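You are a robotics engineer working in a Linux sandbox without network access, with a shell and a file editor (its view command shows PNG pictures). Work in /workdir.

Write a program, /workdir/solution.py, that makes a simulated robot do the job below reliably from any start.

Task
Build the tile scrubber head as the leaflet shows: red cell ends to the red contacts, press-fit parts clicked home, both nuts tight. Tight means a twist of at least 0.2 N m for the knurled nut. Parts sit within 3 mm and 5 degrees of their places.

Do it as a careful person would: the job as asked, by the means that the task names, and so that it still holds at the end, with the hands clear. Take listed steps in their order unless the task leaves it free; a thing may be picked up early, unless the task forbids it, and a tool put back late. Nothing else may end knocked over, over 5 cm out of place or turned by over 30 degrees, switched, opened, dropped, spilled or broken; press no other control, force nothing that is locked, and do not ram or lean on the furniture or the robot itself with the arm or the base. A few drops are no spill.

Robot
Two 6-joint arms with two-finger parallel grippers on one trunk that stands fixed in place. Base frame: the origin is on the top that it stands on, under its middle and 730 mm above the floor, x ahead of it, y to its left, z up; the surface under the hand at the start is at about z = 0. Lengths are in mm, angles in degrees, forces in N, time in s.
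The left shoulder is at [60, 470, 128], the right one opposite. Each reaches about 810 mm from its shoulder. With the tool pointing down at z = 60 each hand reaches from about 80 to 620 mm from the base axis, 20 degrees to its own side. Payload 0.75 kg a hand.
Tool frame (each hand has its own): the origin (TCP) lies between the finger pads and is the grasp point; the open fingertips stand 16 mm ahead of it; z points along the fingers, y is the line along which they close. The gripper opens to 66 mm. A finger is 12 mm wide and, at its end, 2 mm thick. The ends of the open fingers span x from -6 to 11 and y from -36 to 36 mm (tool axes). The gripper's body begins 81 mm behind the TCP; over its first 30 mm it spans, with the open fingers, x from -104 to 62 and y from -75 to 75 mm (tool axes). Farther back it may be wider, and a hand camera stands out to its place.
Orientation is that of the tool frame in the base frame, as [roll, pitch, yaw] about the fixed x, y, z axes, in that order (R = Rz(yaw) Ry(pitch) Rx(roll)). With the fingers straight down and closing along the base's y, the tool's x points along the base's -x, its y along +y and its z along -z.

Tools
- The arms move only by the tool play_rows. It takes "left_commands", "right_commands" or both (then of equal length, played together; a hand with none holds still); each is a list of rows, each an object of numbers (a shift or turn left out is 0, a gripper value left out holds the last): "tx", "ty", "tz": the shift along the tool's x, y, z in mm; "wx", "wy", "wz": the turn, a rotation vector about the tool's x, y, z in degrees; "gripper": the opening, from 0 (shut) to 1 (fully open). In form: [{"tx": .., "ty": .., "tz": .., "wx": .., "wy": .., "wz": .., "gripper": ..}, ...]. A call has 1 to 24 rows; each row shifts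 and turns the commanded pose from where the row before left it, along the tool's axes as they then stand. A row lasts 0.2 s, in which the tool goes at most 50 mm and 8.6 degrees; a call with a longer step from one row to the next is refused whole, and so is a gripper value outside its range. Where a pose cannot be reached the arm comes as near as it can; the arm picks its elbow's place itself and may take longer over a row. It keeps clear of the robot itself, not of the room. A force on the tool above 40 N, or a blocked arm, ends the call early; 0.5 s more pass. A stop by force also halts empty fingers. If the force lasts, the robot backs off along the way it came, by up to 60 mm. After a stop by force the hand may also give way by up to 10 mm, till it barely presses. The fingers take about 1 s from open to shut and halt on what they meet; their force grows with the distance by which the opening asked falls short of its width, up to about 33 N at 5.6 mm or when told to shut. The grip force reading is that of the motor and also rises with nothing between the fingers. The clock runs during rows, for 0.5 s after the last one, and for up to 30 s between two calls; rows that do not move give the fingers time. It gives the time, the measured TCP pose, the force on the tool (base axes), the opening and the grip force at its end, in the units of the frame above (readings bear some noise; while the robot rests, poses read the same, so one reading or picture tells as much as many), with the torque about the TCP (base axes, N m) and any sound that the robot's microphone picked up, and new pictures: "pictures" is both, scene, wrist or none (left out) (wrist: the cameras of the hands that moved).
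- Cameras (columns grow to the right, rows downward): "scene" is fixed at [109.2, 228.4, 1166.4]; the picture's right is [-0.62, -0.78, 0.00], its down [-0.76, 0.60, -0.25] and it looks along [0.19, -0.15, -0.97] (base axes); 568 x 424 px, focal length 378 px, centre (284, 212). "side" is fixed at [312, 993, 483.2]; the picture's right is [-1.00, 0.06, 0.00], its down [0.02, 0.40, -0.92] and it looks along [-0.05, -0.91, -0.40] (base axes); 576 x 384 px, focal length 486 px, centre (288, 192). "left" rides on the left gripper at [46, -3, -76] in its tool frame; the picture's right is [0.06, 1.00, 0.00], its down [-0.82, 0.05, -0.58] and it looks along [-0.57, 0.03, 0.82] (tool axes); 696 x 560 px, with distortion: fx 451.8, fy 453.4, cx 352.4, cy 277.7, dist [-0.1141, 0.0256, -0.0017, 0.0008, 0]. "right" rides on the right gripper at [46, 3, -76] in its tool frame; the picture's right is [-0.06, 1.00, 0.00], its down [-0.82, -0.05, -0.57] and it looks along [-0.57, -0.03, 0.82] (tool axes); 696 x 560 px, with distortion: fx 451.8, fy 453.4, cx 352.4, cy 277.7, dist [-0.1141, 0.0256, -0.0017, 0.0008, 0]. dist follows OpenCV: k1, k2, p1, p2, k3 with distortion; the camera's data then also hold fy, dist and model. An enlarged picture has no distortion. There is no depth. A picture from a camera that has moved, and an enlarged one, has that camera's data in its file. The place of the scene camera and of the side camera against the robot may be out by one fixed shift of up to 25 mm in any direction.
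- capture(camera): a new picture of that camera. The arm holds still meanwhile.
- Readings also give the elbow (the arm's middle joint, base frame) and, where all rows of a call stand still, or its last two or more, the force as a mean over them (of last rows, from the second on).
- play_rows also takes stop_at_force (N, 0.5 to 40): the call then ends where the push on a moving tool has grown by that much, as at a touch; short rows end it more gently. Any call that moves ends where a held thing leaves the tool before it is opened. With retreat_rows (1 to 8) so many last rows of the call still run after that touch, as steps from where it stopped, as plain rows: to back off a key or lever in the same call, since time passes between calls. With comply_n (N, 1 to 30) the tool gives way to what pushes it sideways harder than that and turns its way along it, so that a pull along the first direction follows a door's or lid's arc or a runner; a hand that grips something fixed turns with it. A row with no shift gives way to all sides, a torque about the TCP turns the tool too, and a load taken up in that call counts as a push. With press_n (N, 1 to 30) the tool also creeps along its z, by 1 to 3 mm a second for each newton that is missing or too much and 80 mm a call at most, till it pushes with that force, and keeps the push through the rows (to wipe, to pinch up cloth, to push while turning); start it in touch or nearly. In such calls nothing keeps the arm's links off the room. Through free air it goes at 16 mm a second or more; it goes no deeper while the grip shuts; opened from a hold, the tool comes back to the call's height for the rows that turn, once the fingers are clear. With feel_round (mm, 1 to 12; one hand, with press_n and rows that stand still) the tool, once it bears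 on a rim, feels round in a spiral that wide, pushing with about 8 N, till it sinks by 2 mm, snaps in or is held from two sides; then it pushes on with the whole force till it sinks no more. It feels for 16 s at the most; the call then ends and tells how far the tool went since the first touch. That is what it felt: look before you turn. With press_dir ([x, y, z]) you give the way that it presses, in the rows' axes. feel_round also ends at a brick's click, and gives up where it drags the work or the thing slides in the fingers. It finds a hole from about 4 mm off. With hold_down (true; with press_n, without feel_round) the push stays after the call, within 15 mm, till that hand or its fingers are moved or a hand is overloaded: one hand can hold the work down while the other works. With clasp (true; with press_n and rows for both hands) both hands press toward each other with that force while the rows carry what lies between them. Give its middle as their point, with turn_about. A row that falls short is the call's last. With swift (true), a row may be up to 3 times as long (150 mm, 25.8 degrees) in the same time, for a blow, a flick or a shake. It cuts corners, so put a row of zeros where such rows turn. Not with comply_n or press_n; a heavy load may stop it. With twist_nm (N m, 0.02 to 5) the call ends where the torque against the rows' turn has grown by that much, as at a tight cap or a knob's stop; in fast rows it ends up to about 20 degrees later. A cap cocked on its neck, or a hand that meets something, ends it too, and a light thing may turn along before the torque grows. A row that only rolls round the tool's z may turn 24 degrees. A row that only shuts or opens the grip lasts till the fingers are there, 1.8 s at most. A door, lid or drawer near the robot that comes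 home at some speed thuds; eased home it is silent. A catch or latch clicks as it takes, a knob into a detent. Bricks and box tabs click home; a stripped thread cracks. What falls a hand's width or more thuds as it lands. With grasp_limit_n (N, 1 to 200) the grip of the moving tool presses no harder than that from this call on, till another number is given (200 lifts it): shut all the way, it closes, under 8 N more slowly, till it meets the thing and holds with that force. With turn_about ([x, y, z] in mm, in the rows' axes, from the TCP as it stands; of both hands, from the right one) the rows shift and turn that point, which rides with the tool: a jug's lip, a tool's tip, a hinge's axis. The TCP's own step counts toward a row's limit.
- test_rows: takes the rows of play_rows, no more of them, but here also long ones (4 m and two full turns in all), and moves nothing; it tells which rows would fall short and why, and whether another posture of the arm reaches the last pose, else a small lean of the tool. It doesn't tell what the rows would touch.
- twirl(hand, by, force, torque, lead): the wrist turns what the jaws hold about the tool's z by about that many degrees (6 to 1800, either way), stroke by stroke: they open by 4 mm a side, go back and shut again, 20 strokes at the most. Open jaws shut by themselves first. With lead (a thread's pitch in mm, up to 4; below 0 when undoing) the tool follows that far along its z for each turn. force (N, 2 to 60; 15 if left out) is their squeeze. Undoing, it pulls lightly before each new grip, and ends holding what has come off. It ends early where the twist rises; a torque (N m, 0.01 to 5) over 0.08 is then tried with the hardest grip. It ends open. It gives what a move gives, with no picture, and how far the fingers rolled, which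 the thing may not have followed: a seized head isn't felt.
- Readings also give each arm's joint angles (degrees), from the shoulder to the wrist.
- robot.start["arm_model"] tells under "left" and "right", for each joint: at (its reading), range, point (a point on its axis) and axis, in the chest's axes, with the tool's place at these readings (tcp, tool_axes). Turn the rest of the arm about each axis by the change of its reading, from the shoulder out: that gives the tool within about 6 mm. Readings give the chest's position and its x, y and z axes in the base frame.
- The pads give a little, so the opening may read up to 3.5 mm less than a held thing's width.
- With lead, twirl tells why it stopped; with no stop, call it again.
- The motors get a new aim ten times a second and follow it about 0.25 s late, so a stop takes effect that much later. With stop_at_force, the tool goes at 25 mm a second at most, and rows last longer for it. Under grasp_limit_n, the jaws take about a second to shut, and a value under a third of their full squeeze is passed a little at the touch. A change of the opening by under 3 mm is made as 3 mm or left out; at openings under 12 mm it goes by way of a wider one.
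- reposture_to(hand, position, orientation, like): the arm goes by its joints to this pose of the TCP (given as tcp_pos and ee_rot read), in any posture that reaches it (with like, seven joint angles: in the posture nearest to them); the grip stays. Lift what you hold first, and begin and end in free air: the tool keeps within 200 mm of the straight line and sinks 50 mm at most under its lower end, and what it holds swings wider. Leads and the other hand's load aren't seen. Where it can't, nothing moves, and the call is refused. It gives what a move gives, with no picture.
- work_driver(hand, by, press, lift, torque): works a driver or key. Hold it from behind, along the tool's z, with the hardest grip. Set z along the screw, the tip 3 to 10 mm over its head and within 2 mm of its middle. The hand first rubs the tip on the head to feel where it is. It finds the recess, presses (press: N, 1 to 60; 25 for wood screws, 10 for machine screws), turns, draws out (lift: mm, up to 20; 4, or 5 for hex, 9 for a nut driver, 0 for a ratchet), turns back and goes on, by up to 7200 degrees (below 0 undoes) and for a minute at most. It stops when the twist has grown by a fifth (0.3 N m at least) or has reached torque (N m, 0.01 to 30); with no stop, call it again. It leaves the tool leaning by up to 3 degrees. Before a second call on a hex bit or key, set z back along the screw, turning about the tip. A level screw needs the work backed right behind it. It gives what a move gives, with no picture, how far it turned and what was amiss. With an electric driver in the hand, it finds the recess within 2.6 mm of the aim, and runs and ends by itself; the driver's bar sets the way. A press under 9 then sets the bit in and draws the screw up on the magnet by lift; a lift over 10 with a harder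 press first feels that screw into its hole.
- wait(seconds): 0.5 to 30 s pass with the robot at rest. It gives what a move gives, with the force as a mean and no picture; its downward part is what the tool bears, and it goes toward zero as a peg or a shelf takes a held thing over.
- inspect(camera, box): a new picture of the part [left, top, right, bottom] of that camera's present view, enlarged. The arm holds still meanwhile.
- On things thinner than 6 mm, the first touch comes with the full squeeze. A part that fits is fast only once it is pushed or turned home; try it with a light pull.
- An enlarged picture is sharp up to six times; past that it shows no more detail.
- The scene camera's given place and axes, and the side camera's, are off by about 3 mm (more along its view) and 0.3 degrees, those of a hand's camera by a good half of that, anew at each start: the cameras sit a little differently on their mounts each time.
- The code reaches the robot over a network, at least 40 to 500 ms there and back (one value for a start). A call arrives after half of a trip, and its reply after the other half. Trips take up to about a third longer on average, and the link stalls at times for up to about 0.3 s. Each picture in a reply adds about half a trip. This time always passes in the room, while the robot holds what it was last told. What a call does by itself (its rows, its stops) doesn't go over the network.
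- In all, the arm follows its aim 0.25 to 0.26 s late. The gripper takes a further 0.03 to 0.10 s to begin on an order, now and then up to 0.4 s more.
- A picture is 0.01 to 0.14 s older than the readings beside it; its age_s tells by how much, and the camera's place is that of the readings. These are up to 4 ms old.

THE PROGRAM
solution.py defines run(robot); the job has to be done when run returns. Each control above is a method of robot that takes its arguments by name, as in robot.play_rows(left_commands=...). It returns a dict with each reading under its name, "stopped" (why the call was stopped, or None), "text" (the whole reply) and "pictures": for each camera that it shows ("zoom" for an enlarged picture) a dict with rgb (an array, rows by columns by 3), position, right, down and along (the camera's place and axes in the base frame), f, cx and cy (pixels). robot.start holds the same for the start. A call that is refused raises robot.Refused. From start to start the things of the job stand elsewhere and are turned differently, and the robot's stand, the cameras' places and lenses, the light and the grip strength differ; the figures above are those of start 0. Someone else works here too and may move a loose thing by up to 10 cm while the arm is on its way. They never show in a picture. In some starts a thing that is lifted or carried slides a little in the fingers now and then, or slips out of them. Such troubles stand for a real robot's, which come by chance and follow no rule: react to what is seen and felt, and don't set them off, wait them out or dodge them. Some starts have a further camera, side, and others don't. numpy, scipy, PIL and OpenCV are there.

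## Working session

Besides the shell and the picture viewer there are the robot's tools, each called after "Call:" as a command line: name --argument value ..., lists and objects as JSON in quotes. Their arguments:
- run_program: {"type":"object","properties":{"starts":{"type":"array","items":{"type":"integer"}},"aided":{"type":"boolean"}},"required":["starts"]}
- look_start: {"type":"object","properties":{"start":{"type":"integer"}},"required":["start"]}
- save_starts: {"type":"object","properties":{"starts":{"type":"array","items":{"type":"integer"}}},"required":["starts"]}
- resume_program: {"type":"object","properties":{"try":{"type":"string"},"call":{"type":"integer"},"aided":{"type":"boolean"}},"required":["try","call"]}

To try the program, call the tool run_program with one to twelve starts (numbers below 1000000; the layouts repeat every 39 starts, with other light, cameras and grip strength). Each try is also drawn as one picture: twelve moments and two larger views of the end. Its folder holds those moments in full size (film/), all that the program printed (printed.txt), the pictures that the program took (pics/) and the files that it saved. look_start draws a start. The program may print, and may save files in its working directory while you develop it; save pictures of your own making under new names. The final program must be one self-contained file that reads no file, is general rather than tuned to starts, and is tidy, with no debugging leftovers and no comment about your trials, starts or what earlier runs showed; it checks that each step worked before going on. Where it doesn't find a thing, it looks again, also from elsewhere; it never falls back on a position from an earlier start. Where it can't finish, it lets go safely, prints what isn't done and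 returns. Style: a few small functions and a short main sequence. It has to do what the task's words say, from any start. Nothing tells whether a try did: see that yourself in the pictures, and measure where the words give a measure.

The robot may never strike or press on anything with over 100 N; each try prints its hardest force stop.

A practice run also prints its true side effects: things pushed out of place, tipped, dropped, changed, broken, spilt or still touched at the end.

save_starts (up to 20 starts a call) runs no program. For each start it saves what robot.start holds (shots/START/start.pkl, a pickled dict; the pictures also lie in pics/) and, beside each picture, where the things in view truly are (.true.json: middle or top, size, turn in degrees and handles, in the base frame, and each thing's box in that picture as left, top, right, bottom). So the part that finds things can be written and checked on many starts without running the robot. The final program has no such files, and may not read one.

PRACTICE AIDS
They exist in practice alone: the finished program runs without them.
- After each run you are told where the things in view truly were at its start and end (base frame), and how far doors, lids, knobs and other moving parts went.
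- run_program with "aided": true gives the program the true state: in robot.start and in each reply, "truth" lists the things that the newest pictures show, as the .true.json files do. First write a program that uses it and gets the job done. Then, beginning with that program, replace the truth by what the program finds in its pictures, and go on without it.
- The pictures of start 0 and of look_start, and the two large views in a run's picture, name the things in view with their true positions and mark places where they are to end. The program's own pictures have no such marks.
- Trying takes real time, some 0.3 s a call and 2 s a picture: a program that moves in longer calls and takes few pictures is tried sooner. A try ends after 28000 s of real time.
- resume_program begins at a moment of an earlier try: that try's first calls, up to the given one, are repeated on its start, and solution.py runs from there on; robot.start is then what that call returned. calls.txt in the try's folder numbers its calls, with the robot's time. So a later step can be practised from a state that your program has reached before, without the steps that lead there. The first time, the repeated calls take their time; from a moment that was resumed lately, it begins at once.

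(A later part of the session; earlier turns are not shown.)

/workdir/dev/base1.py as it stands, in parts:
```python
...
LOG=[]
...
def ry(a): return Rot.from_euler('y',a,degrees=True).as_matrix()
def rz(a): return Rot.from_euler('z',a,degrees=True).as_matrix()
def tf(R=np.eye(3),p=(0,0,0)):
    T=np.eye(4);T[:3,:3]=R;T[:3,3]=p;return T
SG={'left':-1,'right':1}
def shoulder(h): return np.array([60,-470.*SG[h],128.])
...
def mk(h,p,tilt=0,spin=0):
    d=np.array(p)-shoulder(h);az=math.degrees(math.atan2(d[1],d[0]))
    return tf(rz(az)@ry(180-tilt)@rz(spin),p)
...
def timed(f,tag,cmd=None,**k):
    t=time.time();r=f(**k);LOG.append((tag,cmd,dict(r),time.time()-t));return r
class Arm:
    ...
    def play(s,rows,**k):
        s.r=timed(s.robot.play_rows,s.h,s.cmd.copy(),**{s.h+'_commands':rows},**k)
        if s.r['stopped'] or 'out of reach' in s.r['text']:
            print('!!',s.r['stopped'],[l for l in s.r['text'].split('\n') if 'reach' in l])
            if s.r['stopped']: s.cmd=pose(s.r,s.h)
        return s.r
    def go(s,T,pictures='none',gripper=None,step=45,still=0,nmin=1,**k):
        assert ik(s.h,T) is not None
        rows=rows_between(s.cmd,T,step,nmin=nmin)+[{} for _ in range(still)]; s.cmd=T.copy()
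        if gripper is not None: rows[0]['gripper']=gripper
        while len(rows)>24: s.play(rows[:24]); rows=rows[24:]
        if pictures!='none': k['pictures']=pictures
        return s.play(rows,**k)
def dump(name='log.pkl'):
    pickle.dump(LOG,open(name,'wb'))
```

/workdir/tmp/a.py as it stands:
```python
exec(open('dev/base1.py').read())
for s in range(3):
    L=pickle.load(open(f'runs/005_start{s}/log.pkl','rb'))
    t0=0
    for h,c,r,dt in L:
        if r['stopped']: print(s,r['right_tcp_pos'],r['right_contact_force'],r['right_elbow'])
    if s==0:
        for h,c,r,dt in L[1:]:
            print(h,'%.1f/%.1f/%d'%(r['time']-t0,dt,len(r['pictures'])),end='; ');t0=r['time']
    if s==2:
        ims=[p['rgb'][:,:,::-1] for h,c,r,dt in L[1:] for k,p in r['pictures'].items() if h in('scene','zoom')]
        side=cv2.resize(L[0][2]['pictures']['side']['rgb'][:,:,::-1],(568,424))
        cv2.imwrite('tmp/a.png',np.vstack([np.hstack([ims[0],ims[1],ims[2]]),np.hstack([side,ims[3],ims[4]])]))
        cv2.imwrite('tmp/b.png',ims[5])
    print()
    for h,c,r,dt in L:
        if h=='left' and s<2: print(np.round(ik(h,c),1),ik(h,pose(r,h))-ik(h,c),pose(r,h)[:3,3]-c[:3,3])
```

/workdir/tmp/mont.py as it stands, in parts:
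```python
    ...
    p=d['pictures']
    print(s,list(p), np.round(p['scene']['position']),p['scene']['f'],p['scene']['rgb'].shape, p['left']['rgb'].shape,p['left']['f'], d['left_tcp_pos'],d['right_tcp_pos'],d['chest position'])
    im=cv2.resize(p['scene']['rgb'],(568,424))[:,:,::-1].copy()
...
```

View /workdir/tmp/a.png

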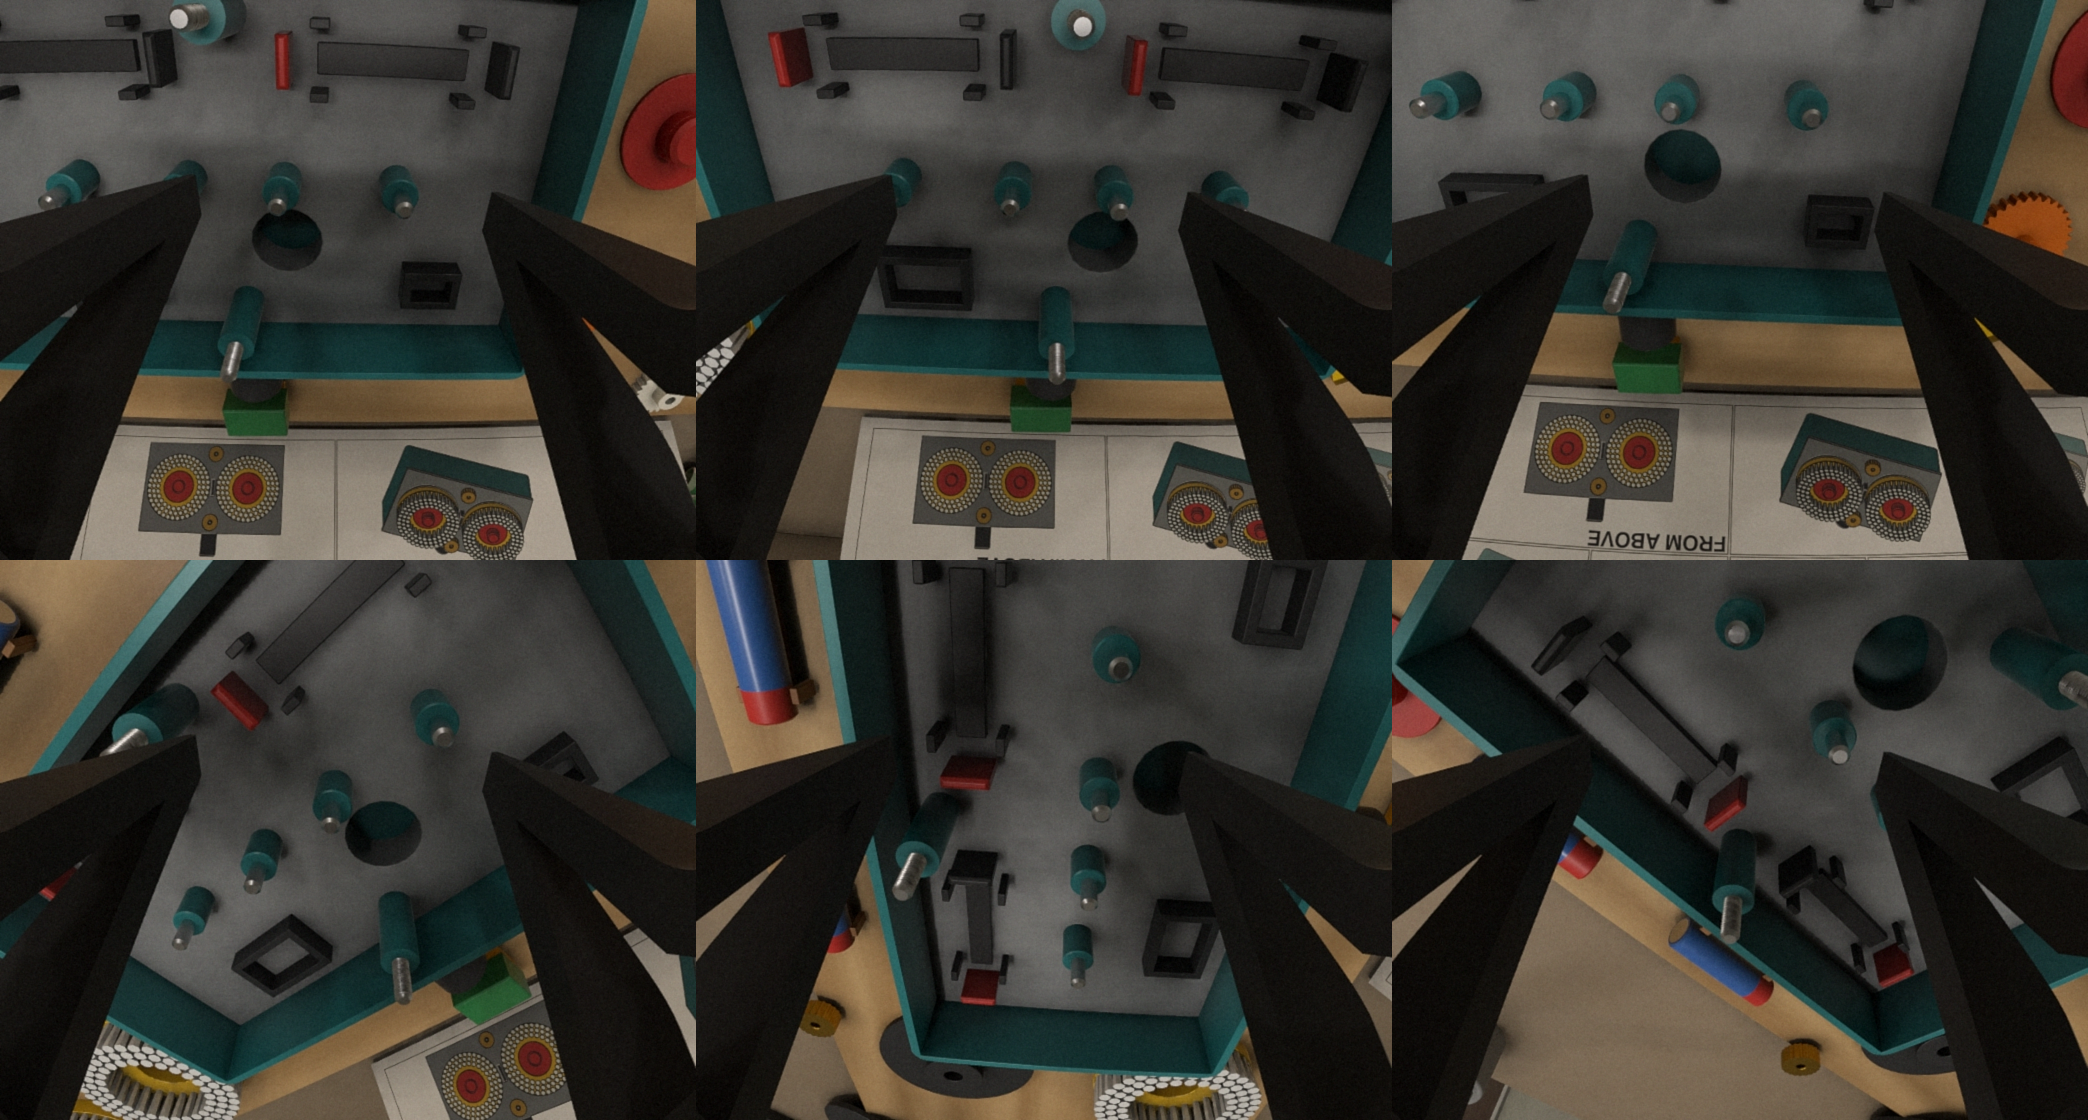

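```bash
cd /workdir; sed -i "s/print(h,'%.1f\/%.1f\/%d'%(r\['time'\]-t0,dt,len(r\['pictures'\])),end='; ');t0=r\['time'\]/print(h,'%.1f\/%.1f\/%d'%(r.get('time',t0)-t0,dt,len(r['pictures'])),end='; ');t0=r.get('time',t0)/" tmp/a.py; python3 tmp/a.py
```

```text
0 [224.7, -514.7, 255.1] [0.5, 1.4, -0.1] [-63.0, -425.8, 405.1]
0 [226.0, -516.2, 256.2] [-1.5, -0.6, -0.7] [-61.9, -428.0, 405.0]
left 2.0/5.7/0; left 3.1/9.5/0; right 2.0/5.4/0; right 2.8/6.2/0; scene 0.0/1.7/1; zoom 0.0/1.6/1; zoom 0.0/1.8/1; zoom 0.0/1.7/1; zoom 0.0/2.3/1; left 4.9/11.7/0; left 2.1/10.2/1; left 1.3/8.4/1; left 2.2/10.6/1; left 2.1/8.1/1; left 4.5/20.5/1; left 2.3/14.5/1; left 2.1/8.1/1; left 1.3/6.5/1; zoom 0.0/2.7/1; left 1.5/3.7/0; left 1.0/4.0/0; left 1.0/5.2/0; left 1.0/3.4/0; left 1.0/2.9/0; left 1.1/4.0/0; left 1.0/3.6/0; left 0.9/4.7/0; left 1.0/3.9/0; left 1.0/2.9/0; left 0.9/2.7/0; left 0.9/2.2/0; left 1.0/2.9/0; left 1.0/3.4/0; left 1.9/4.1/0; left 3.0/6.2/0; right 2.4/5.5/0; right 2.0/5.7/1; right 1.3/3.9/1; right 2.3/5.6/1; right 2.3/5.7/1; right 4.4/9.8/1; right 2.3/5.5/1; right 2.1/4.9/1; right 1.2/4.0/1; right 2.2/4.7/0; right 2.8/5.4/0; 
[42.5 -9.8 98.7 -0.  86.  -0. ] [ 0.23  0.79 -0.25 -0.13  0.26  0.45] [ 0.5 -1.6 -3.2]
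[-42.9 -31.5 112.9   0.   98.6   0. ] [-1.1  -0.31  1.12  1.4  -0.18 -1.07] [-1.4 -3.  -4.7]
[42.5 -9.8 98.7 -0.  86.  -0. ] [ 0.52 -1.22  1.04  0.01 -0.22  0.93] [-5.8  1.3  1.2]
[54.6 21.9 68.6  0.  64.5 -0. ] [ 0.16 -0.39  0.15 -0.35  0.44  0.18] [-1.7  1.7  2.1]
[54.6 23.2 78.1 -0.  53.7  0. ] [ 0.16 -0.69 -0.73 -0.39  0.52  0.27] [ 0.3 -1.2 10.7]
[55.2 29.9 70.7  0.  49.4 50. ] [ 0.24 -0.17 -0.4  -0.4   0.69 -0.03] [-1.5 -0.4  3.3]
[54.7 23.  77.4 -0.  69.7 90. ] [ 0.54  2.04 -1.16 -0.43 -0.28  0.15] [  0.7  -6.8 -11.2]
[ 54.6  26.3  71.8  -0.   61.9 -50. ] [ 0.64 -0.51  0.23 -0.93  0.06  0.67] [-3.4 -0.9  3.4]
[55.3 24.3 74.7 -0.  81.   0. ] [ 0.65  1.5  -1.04 -0.81 -0.26  0.08] [ 0.9 -5.9 -7.1]
[54.1 21.5 86.3  0.  32.2 -0. ] [ 0.55  1.25 -0.82 -1.    0.58  0.89] [-1.7 -3.9 -8. ]
[54.6 23.2 78.1 -0.  53.7  0. ] [ 0.31 -0.42  0.61 -0.62 -0.59  0.37] [-1.5 -0.1  0.9]
[55.1 22.7 78.6  0.5 54.2  0.5] [ 0.4   0.07 -0.07 -0.79 -0.6   0.37] [-0.03 -2.72  0.62]
[55.6 22.2 79.1  1.  54.7  1. ] [ 0.23  0.61 -0.63 -0.6  -0.18  0.06] [ 1.55 -3.04 -1.37]
[56.1 21.7 79.6  1.5 55.2  1.5] [ 0.26  1.02 -0.31 -0.7  -0.55  0.01] [ 1.43 -2.95 -6.96]
[56.6 21.2 80.1  2.  55.7  2. ] [ 0.5   1.5  -0.53 -1.11 -0.33  0.35] [  0.72  -3.77 -10.26]
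[57.1 20.7 80.6  2.5 56.2  2.5] [ 0.39  1.66 -0.37 -1.11 -0.71  0.59] [  1.91  -3.68 -12.27]
[57.6 20.2 81.1  3.  56.7  3. ] [ 0.43  1.7  -0.34 -1.01 -0.66  0.66] [  1.2   -3.78 -12.88]
[57.1 20.7 80.6  2.5 56.2  2.5] [ 0.72  1.26 -0.   -0.73  0.07  1.  ] [ -3.89  -2.38 -11.87]
[56.6 21.2 80.1  2.  55.7  2. ] [ 0.69  0.71 -0.14 -0.6   0.11  0.99] [-3.78 -2.87 -5.96]
[56.1 21.7 79.6  1.5 55.2  1.5] [ 0.63  0.26  0.06 -0.27  0.41  0.4 ] [-5.17 -1.55 -3.46]
[55.6 22.2 79.1  1.  54.7  1. ] [ 0.68 -0.31  0.19 -0.43  0.2   0.55] [-5.15 -1.64  1.43]
[55.1 22.7 78.6  0.5 54.2  0.5] [ 0.62 -0.38  0.11 -0.3   0.26  0.57] [-4.93 -1.72  2.52]
[54.6 23.2 78.1 -0.  53.7  0. ] [ 0.77 -0.48  0.03 -0.66  0.46  0.89] [-5.5 -1.8  3.8]
[54.1 23.7 77.6 -0.5 53.2 -0.5] [ 0.63 -0.3  -0.13 -0.34  0.43  0.73] [-4.66 -2.27  3.17]
[53.6 24.2 77.1 -1.  52.7 -1. ] [ 0.74 -0.41  0.07 -0.66  0.33  1.03] [-5.11 -2.04  3.14]
[42.5 -9.8 98.7 -0.  86.  -0. ] [ 0.95  1.11 -0.85 -0.25 -0.56  0.58] [ 2.  -8.1 -1.5]
[-42.9 -31.5 112.9   0.   98.6   0. ] [-1.36 -1.5   2.35  1.4  -0.51 -1.64] [-5.5 -5.8 -7.2]
1 [203.0, -570.9, 256.4] [0.4, -2.1, 5.3] [-34.0, -397.2, 410.1]
1 [204.6, -571.5, 256.5] [1.4, -2.2, 4.9] [-39.1, -400.0, 408.8]

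[42.5 -9.8 98.7 -0.  86.  -0. ] [-0.06  0.76 -0.02  0.29 -0.04  0.12] [ 0.8 -1.6 -4.2]
[-42.9 -31.5 112.9   0.   98.6   0. ] [-1.33 -0.26  1.44  1.28 -0.14 -1.52] [-2.9 -2.8 -6.5]
[42.5 -9.8 98.7 -0.  86.  -0. ] [ 0.23 -1.08  1.25  0.32 -0.48  0.81] [-5.1  1.4 -0.7]
[54.6 21.9 68.6  0.  64.5 -0. ] [ 0.06 -0.52  0.1   0.05  0.42  0.11] [-1.9  1.5  3.7]
[54.6 23.2 78.1 -0.  53.7  0. ] [ 0.08 -0.76 -0.64  0.14  0.6  -0.11] [-0.7 -1.1 10.7]
[55.2 29.9 70.7  0.  49.4 50. ] [ 0.14 -1.07  1.25  0.21 -0.32 -0.34] [-4.   2.2  3. ]
[54.7 23.  77.4 -0.  69.7 90. ] [ 0.46  1.56 -0.46 -0.14 -0.3  -0.39] [ -1.2  -4.5 -10.9]
[ 54.6  26.3  71.8  -0.   61.9 -50. ] [ 0.62 -1.05  1.05 -0.33 -0.22  0.79] [-6.2  0.2  3.7]
[55.3 24.3 74.7 -0.  81.   0. ] [ 0.67  1.02 -0.5  -0.4  -0.12  0.14] [-2.  -4.5 -5.9]
[54.1 21.5 86.3  0.  32.2 -0. ] [ 0.7   0.66  0.17 -0.81  0.27  0.85] [-5.3 -2.1 -8.5]
[54.6 23.2 78.1 -0.  53.7  0. ] [ 0.24 -0.99  1.18 -0.39 -0.89  0.26] [-2.4  1.2  3. ]
[55.1 22.7 78.6  0.5 54.2  0.5] [ 0.12 -0.47  0.5  -0.25 -0.83 -0.01] [-0.13 -0.62  2.42]
[55.6 22.2 79.1  1.  54.7  1. ] [ 0.12  0.04  0.14 -0.21 -0.3   0.01] [-0.25 -0.64 -0.87]
[56.1 21.7 79.6  1.5 55.2  1.5] [ 0.15  0.53 -0.05 -0.19 -0.33 -0.11] [ 0.03 -1.65 -4.26]
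[56.6 21.2 80.1  2.  55.7  2. ] [ 0.27  1.03  0.05 -0.41 -0.37  0.02] [-0.48 -1.67 -9.56]
[57.1 20.7 80.6  2.5 56.2  2.5] [ 0.38  1.37  0.1  -0.63 -0.51  0.14] [ -0.69  -2.08 -12.87]
[57.6 20.2 81.1  3.  56.7  3. ] [ 0.32  1.1   0.57 -0.33 -0.78 -0.1 ] [ -1.5   -1.18 -12.88]
[57.1 20.7 80.6  2.5 56.2  2.5] [ 0.52  0.55  1.07  0.19 -0.1   0.12] [ -6.79   0.72 -11.77]
[56.6 21.2 80.1  2.  55.7  2. ] [ 0.64  0.06  1.05  0.03 -0.04  0.4 ] [-7.48  0.43 -7.26]
[56.1 21.7 79.6  1.5 55.2  1.5] [ 0.62 -0.44  1.03  0.07 -0.07  0.46] [-7.37  0.25 -2.46]
[55.6 22.2 79.1  1.  54.7  1. ] [ 0.72 -0.93  0.83 -0.31  0.06  0.71] [-7.15 -0.04  3.23]
[55.1 22.7 78.6  0.5 54.2  0.5] [ 0.66 -0.92  0.69  0.01  0.12  0.7 ] [-7.23 -0.72  4.12]
[54.6 23.2 78.1 -0.  53.7  0. ] [ 0.61 -1.01  0.83  0.01 -0.03  0.62] [-6.9 -0.4  4.2]
[54.1 23.7 77.6 -0.5 53.2 -0.5] [ 0.62 -0.91  0.86 -0.14 -0.16  0.71] [-6.46 -0.57  3.27]
[53.6 24.2 77.1 -1.  52.7 -1. ] [ 0.63 -0.69  0.55 -0.21  0.23  0.84] [-6.31 -0.74  2.74]
[42.5 -9.8 98.7 -0.  86.  -0. ] [ 0.63  0.79  0.16 -0.14 -0.95  0.45] [ 1.  -5.2 -5.1]
[-42.9 -31.5 112.9   0.   98.6   0. ] [-0.94 -0.44  0.99  1.4   0.08 -1.3 ] [-1.7 -4.  -3.6]
2 [224.4, -517.9, 256.9] [0.2, 1.0, 1.5] [-61.1, -426.0, 405.1]
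2 [224.6, -521.5, 255.9] [-1.1, -0.9, 4.4] [-60.2, -430.0, 405.9]
```

View /workdir/tmp/a.png

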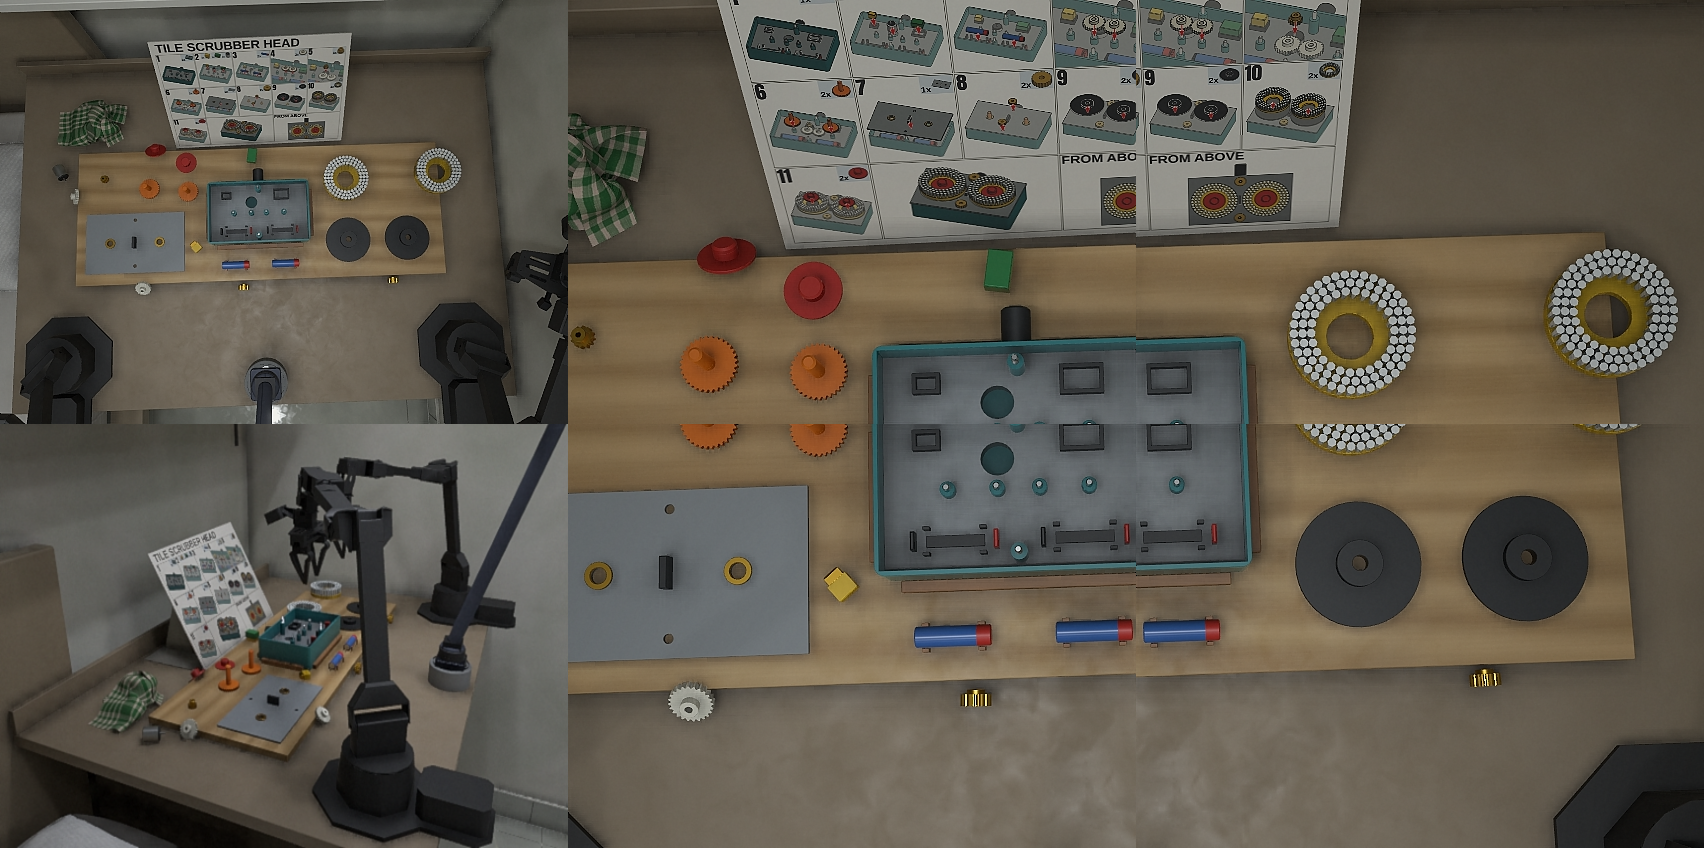

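```bash
cd /workdir; cat > tmp/a.py <<'E'
exec(open('dev/base1.py').read())
L=pickle.load(open(f'runs/005_start2/log.pkl','rb'))
ims=[p['rgb'][:,:,::-1] for h,c,r,dt in L[1:] for k,p in r['pictures'].items() if h in('left','right')]
sel=[ims[i] for i in (0,1,3,9,10,14)]
g=lambda a:(255*(a/255.)**0.7).astype(np.uint8)
cv2.imwrite('tmp/a.png',g(np.vstack([np.hstack(sel[:3]),np.hstack(sel[3:6])])))
import shutil,glob
f=sorted(glob.glob('runs/003_start2/pics/008_zoom.json'))[0]
import json
c=json.load(open(f));im=cv2.imread(f[:-4]+'png')
def ortho(c,im,z,x0,x1,y0,y1,k):
    X,Y=np.meshgrid(np.arange(x1,x0,-1/k),np.arange(y1,y0,-1/k),indexing='ij')
    P=np.stack([X,Y,X*0+z],-1)-c['position'];d=P@c['along']
    return cv2.remap(im,(c['f']*(P@c['right'])/d+c['cx']-.5).astype('f4'),(c['f']*(P@c['down'])/d+c['cy']-.5).astype('f4'),cv2.INTER_CUBIC)
o=g(ortho(c,im,35,300,510,-140,160,5))
for y in range(160,-141,-20): cv2.line(o,((160-y)*5,0),((160-y)*5,12),(0,255,255));cv2.putText(o,str(y),((160-y)*5-10,28),0,.45,(0,255,255))
for x in range(500,299,-20): cv2.line(o,(0,(510-x)*5),(12,(510-x)*5),(0,255,255));cv2.putText(o,str(x),(14,(510-x)*5+4),0,.45,(0,255,255))
cv2.imwrite('tmp/b.png',o)
E
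python3 tmp/a.py
```

```text
(no output)
```

View /workdir/tmp/a.png

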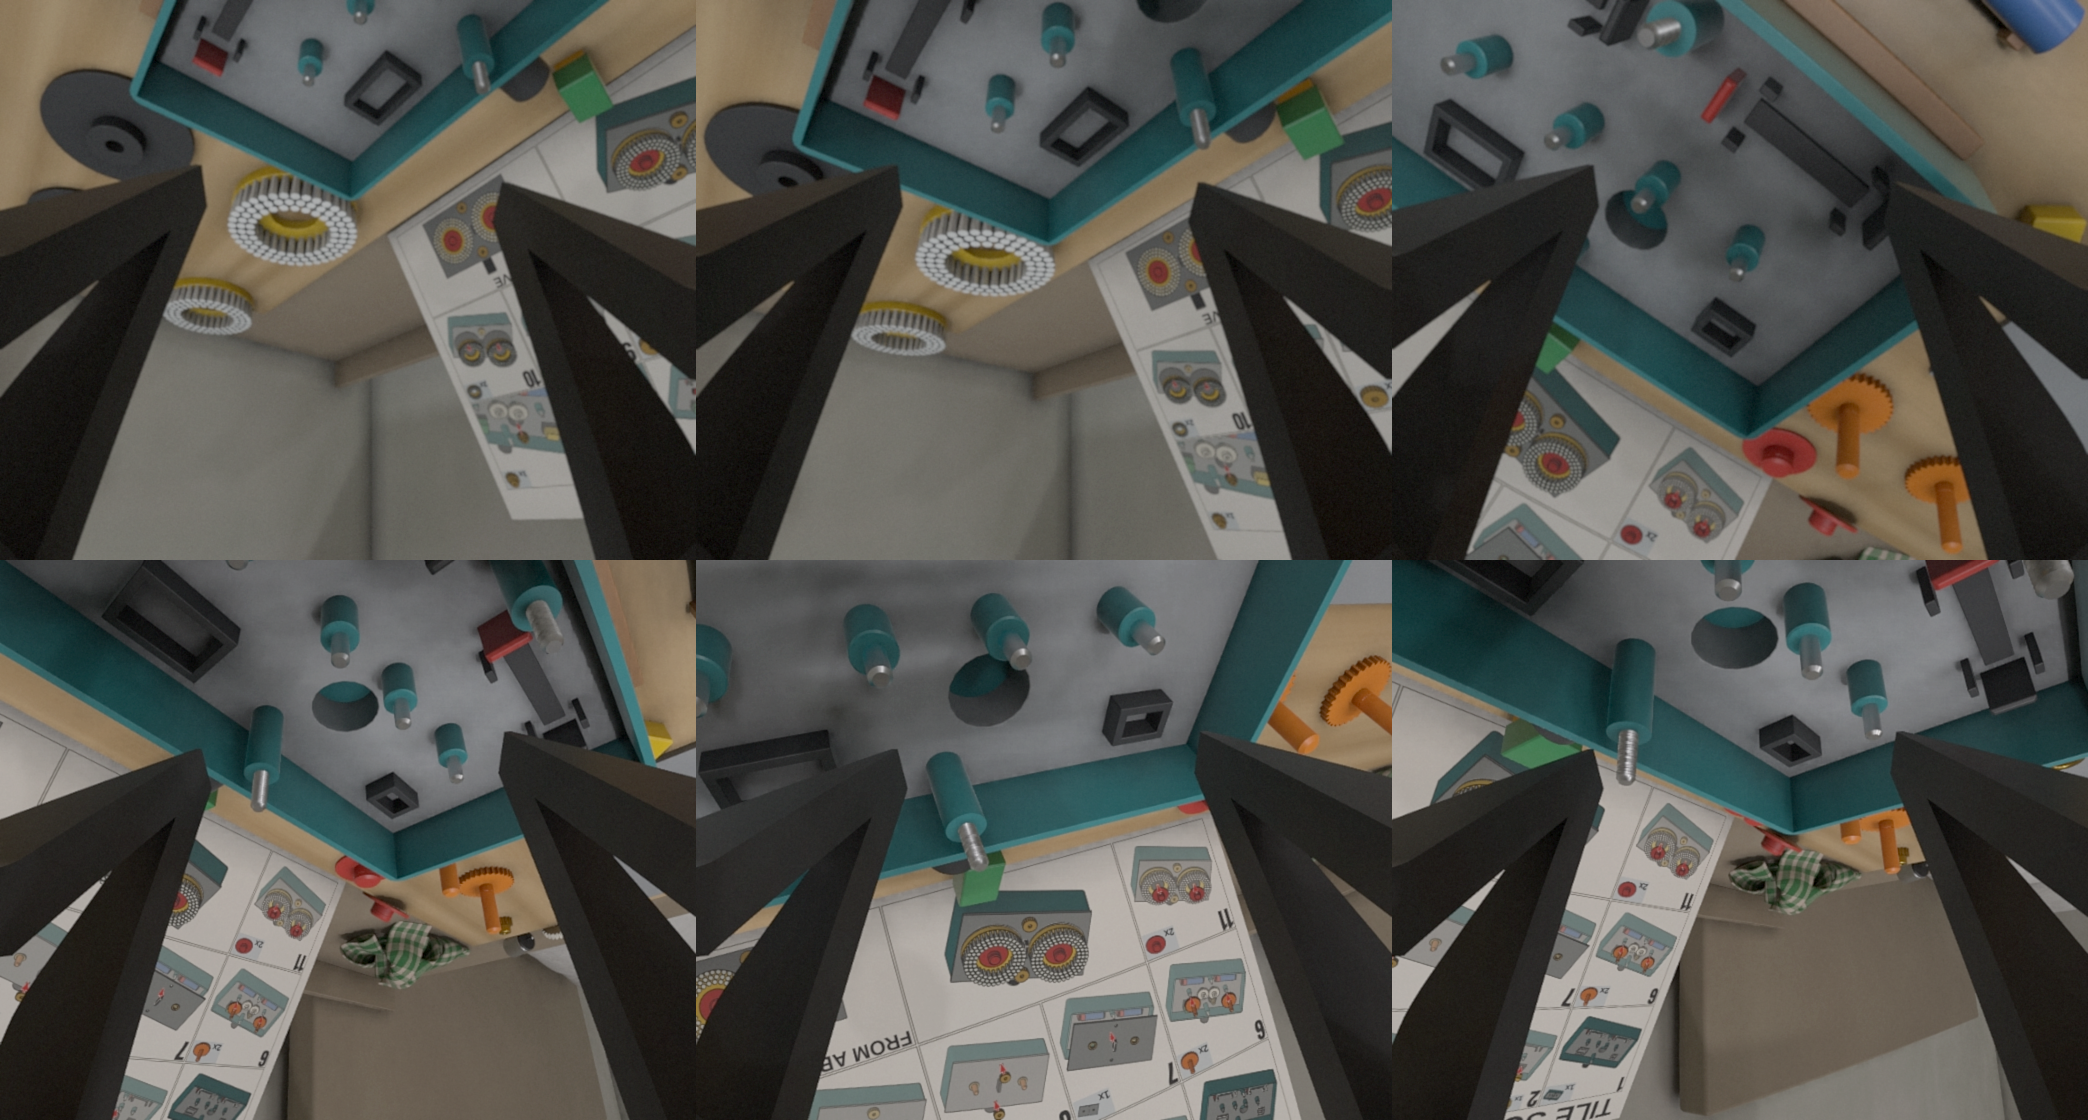

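View /workdir/tmp/b.png

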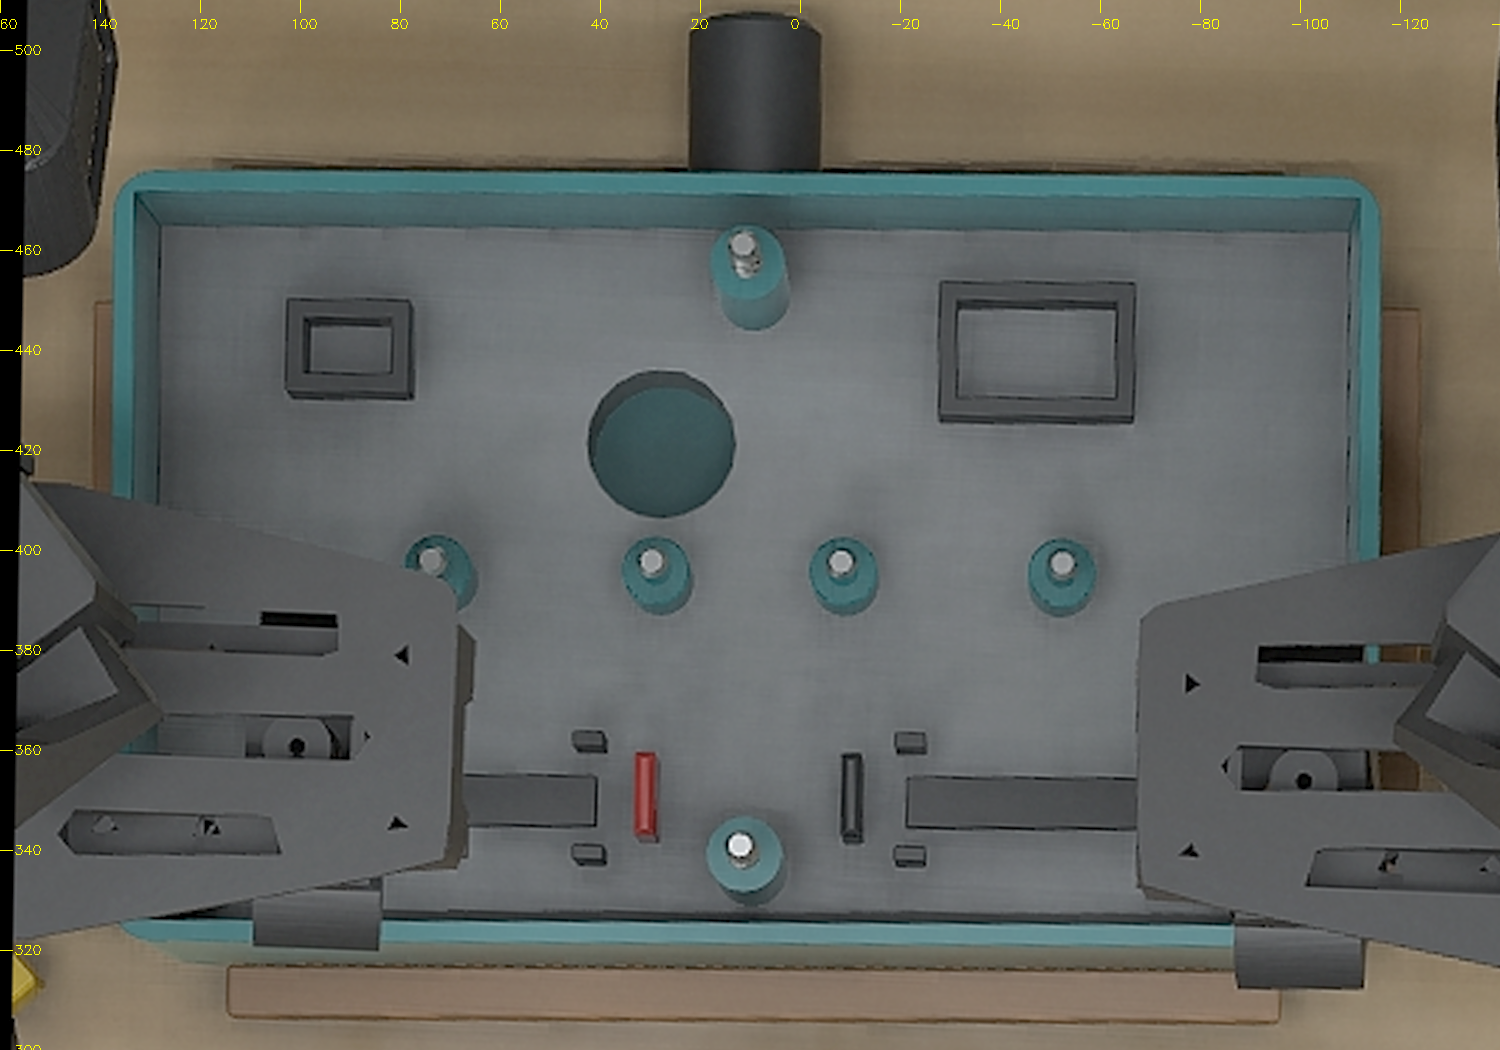

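```bash
cd /workdir; cat dev/base1.py > solution.py; cat >> solution.py <<'E'
def proj(p,P):
    d=np.array(P)-p['position'];z=d@p['along'];return np.array([p['f']*(d@p['right'])/z+p['cx'],p['f']*(d@p['down'])/z+p['cy']])
def run(robot):
    L=Arm(robot,'left');R=Arm(robot,'right')
    LOG.append(('start',None,dict(robot.start),0))
    truth=robot.start['truth']
    T={}
    for t in truth: T.setdefault(t['name'],[]).append(t)
    key=tuple(int(v) for v in T['motor'][0]['centre'][:2])
    plan={(514,498):['idler gear','motor','knurled nut','fuse','pinion'],(549,398):['idler gear','pinion','motor','fuse','knurled nut'],
          (499,281):['drive gear','sole plate','battery cell','idler gear'],(525,290):['motor','brush lock','knurled nut','drive gear','pinion'],
          (531,352):['driving disc','brush ring','control module'],(543,365):['fuse','control module','grip'],(544,339):['grip','hand']}[key]
    def home(A): A.go(mk(A.h,[280,-SG[A.h]*280,220],5))
    def park(A): A.go(mk(A.h,[150,-SG[A.h]*250,240],0))
    park(R);park(L)
    timed(robot.capture,'scene',camera='scene')
    sc=robot.start['pictures']['scene']
    for x in (270,480):
        for y in (-400,-130,130,400):
            u,v=proj(sc,[x,y,20]);w=sc['f']*200/1150
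            try: timed(robot.inspect,'zoom',camera='scene',box=[max(0,u-w),max(0,v-w*.75),min(568,u+w),min(424,v+w*.75)])
            except robot.Refused as e: print(e)
    last=None
    for name in plan:
        if name=='grip':
            L.go(mk('left',[330,400,200],0))
            for g in (1,.75,.5,.25,0): L.play([{'gripper':g},{}],pictures='wrist')
            sd=robot.start['pictures']['side']
            for sp,g in ((0,1),(90,1),(90,0),(-90,.5),(170,.5)):
                L.go(mk('left',[330,400,200],0,sp),gripper=g,still=4)
                u,v=proj(sd,[330,400,290]);timed(robot.inspect,'sidezoom',L.cmd,camera='side',box=[max(0,u-150),max(0,v-110),min(576,u+150),min(384,v+110)])
            L.go(mk('left',[330,400,200],0),gripper=1);park(L);continue
        if name=='hand':
            R.go(tf(rz(90)@ry(180-55),[300,-80,230]))
            for sp,g in ((0,1),(90,1),(90,.3),(-90,0),(170,.5)):
                L.go(tf(rz(-90)@ry(180)@rz(sp),[300,80,200]),gripper=g,still=4)
                timed(robot.capture,'hand',L.cmd,camera='right')
            continue
        for t in T[name]:
            c=np.array(t['centre']);A=L if c[1]>-20 else R
            if last not in (None,A): home(last);park(last)
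            last=A
            d=np.linalg.norm((c-shoulder(A.h))[:2]);tilt=np.clip((d-500)/4,0,30)
            big=t['size'][0]>100
            for sp,h in ((0,110 if big else 60),(70,90 if big else 45)):
                p=c+[0,0,0];p[2]=t['foot_top_z'][1]+h
                if c[0]>480 and abs(c[1])<280: p[2]+=15
                if abs(c[1])<150: p[2]=max(p[2],125)
                M=mk(A.h,p,tilt,sp*-SG[A.h]);M[:3,3]+=M[:3,0]*h*.5*(c[0]>450)
                up=M.copy();up[2,3]=max(up[2,3],150)
                if sp==0:
                    U=A.cmd.copy();U[2,3]=max(U[2,3],150);A.go(U);A.go(up)
                A.go(M,'wrist')
                if not big:
                    u,v=proj(A.r['pictures'][A.h],c);w=110
                    try: timed(robot.inspect,'zoom'+name,camera=A.h,box=[max(0,u-w),max(0,v-w*.8),min(696,u+w),min(560,v+w*.8)])
                    except robot.Refused as e: print(e)
    dump()
E
```

```text
(no output)
```

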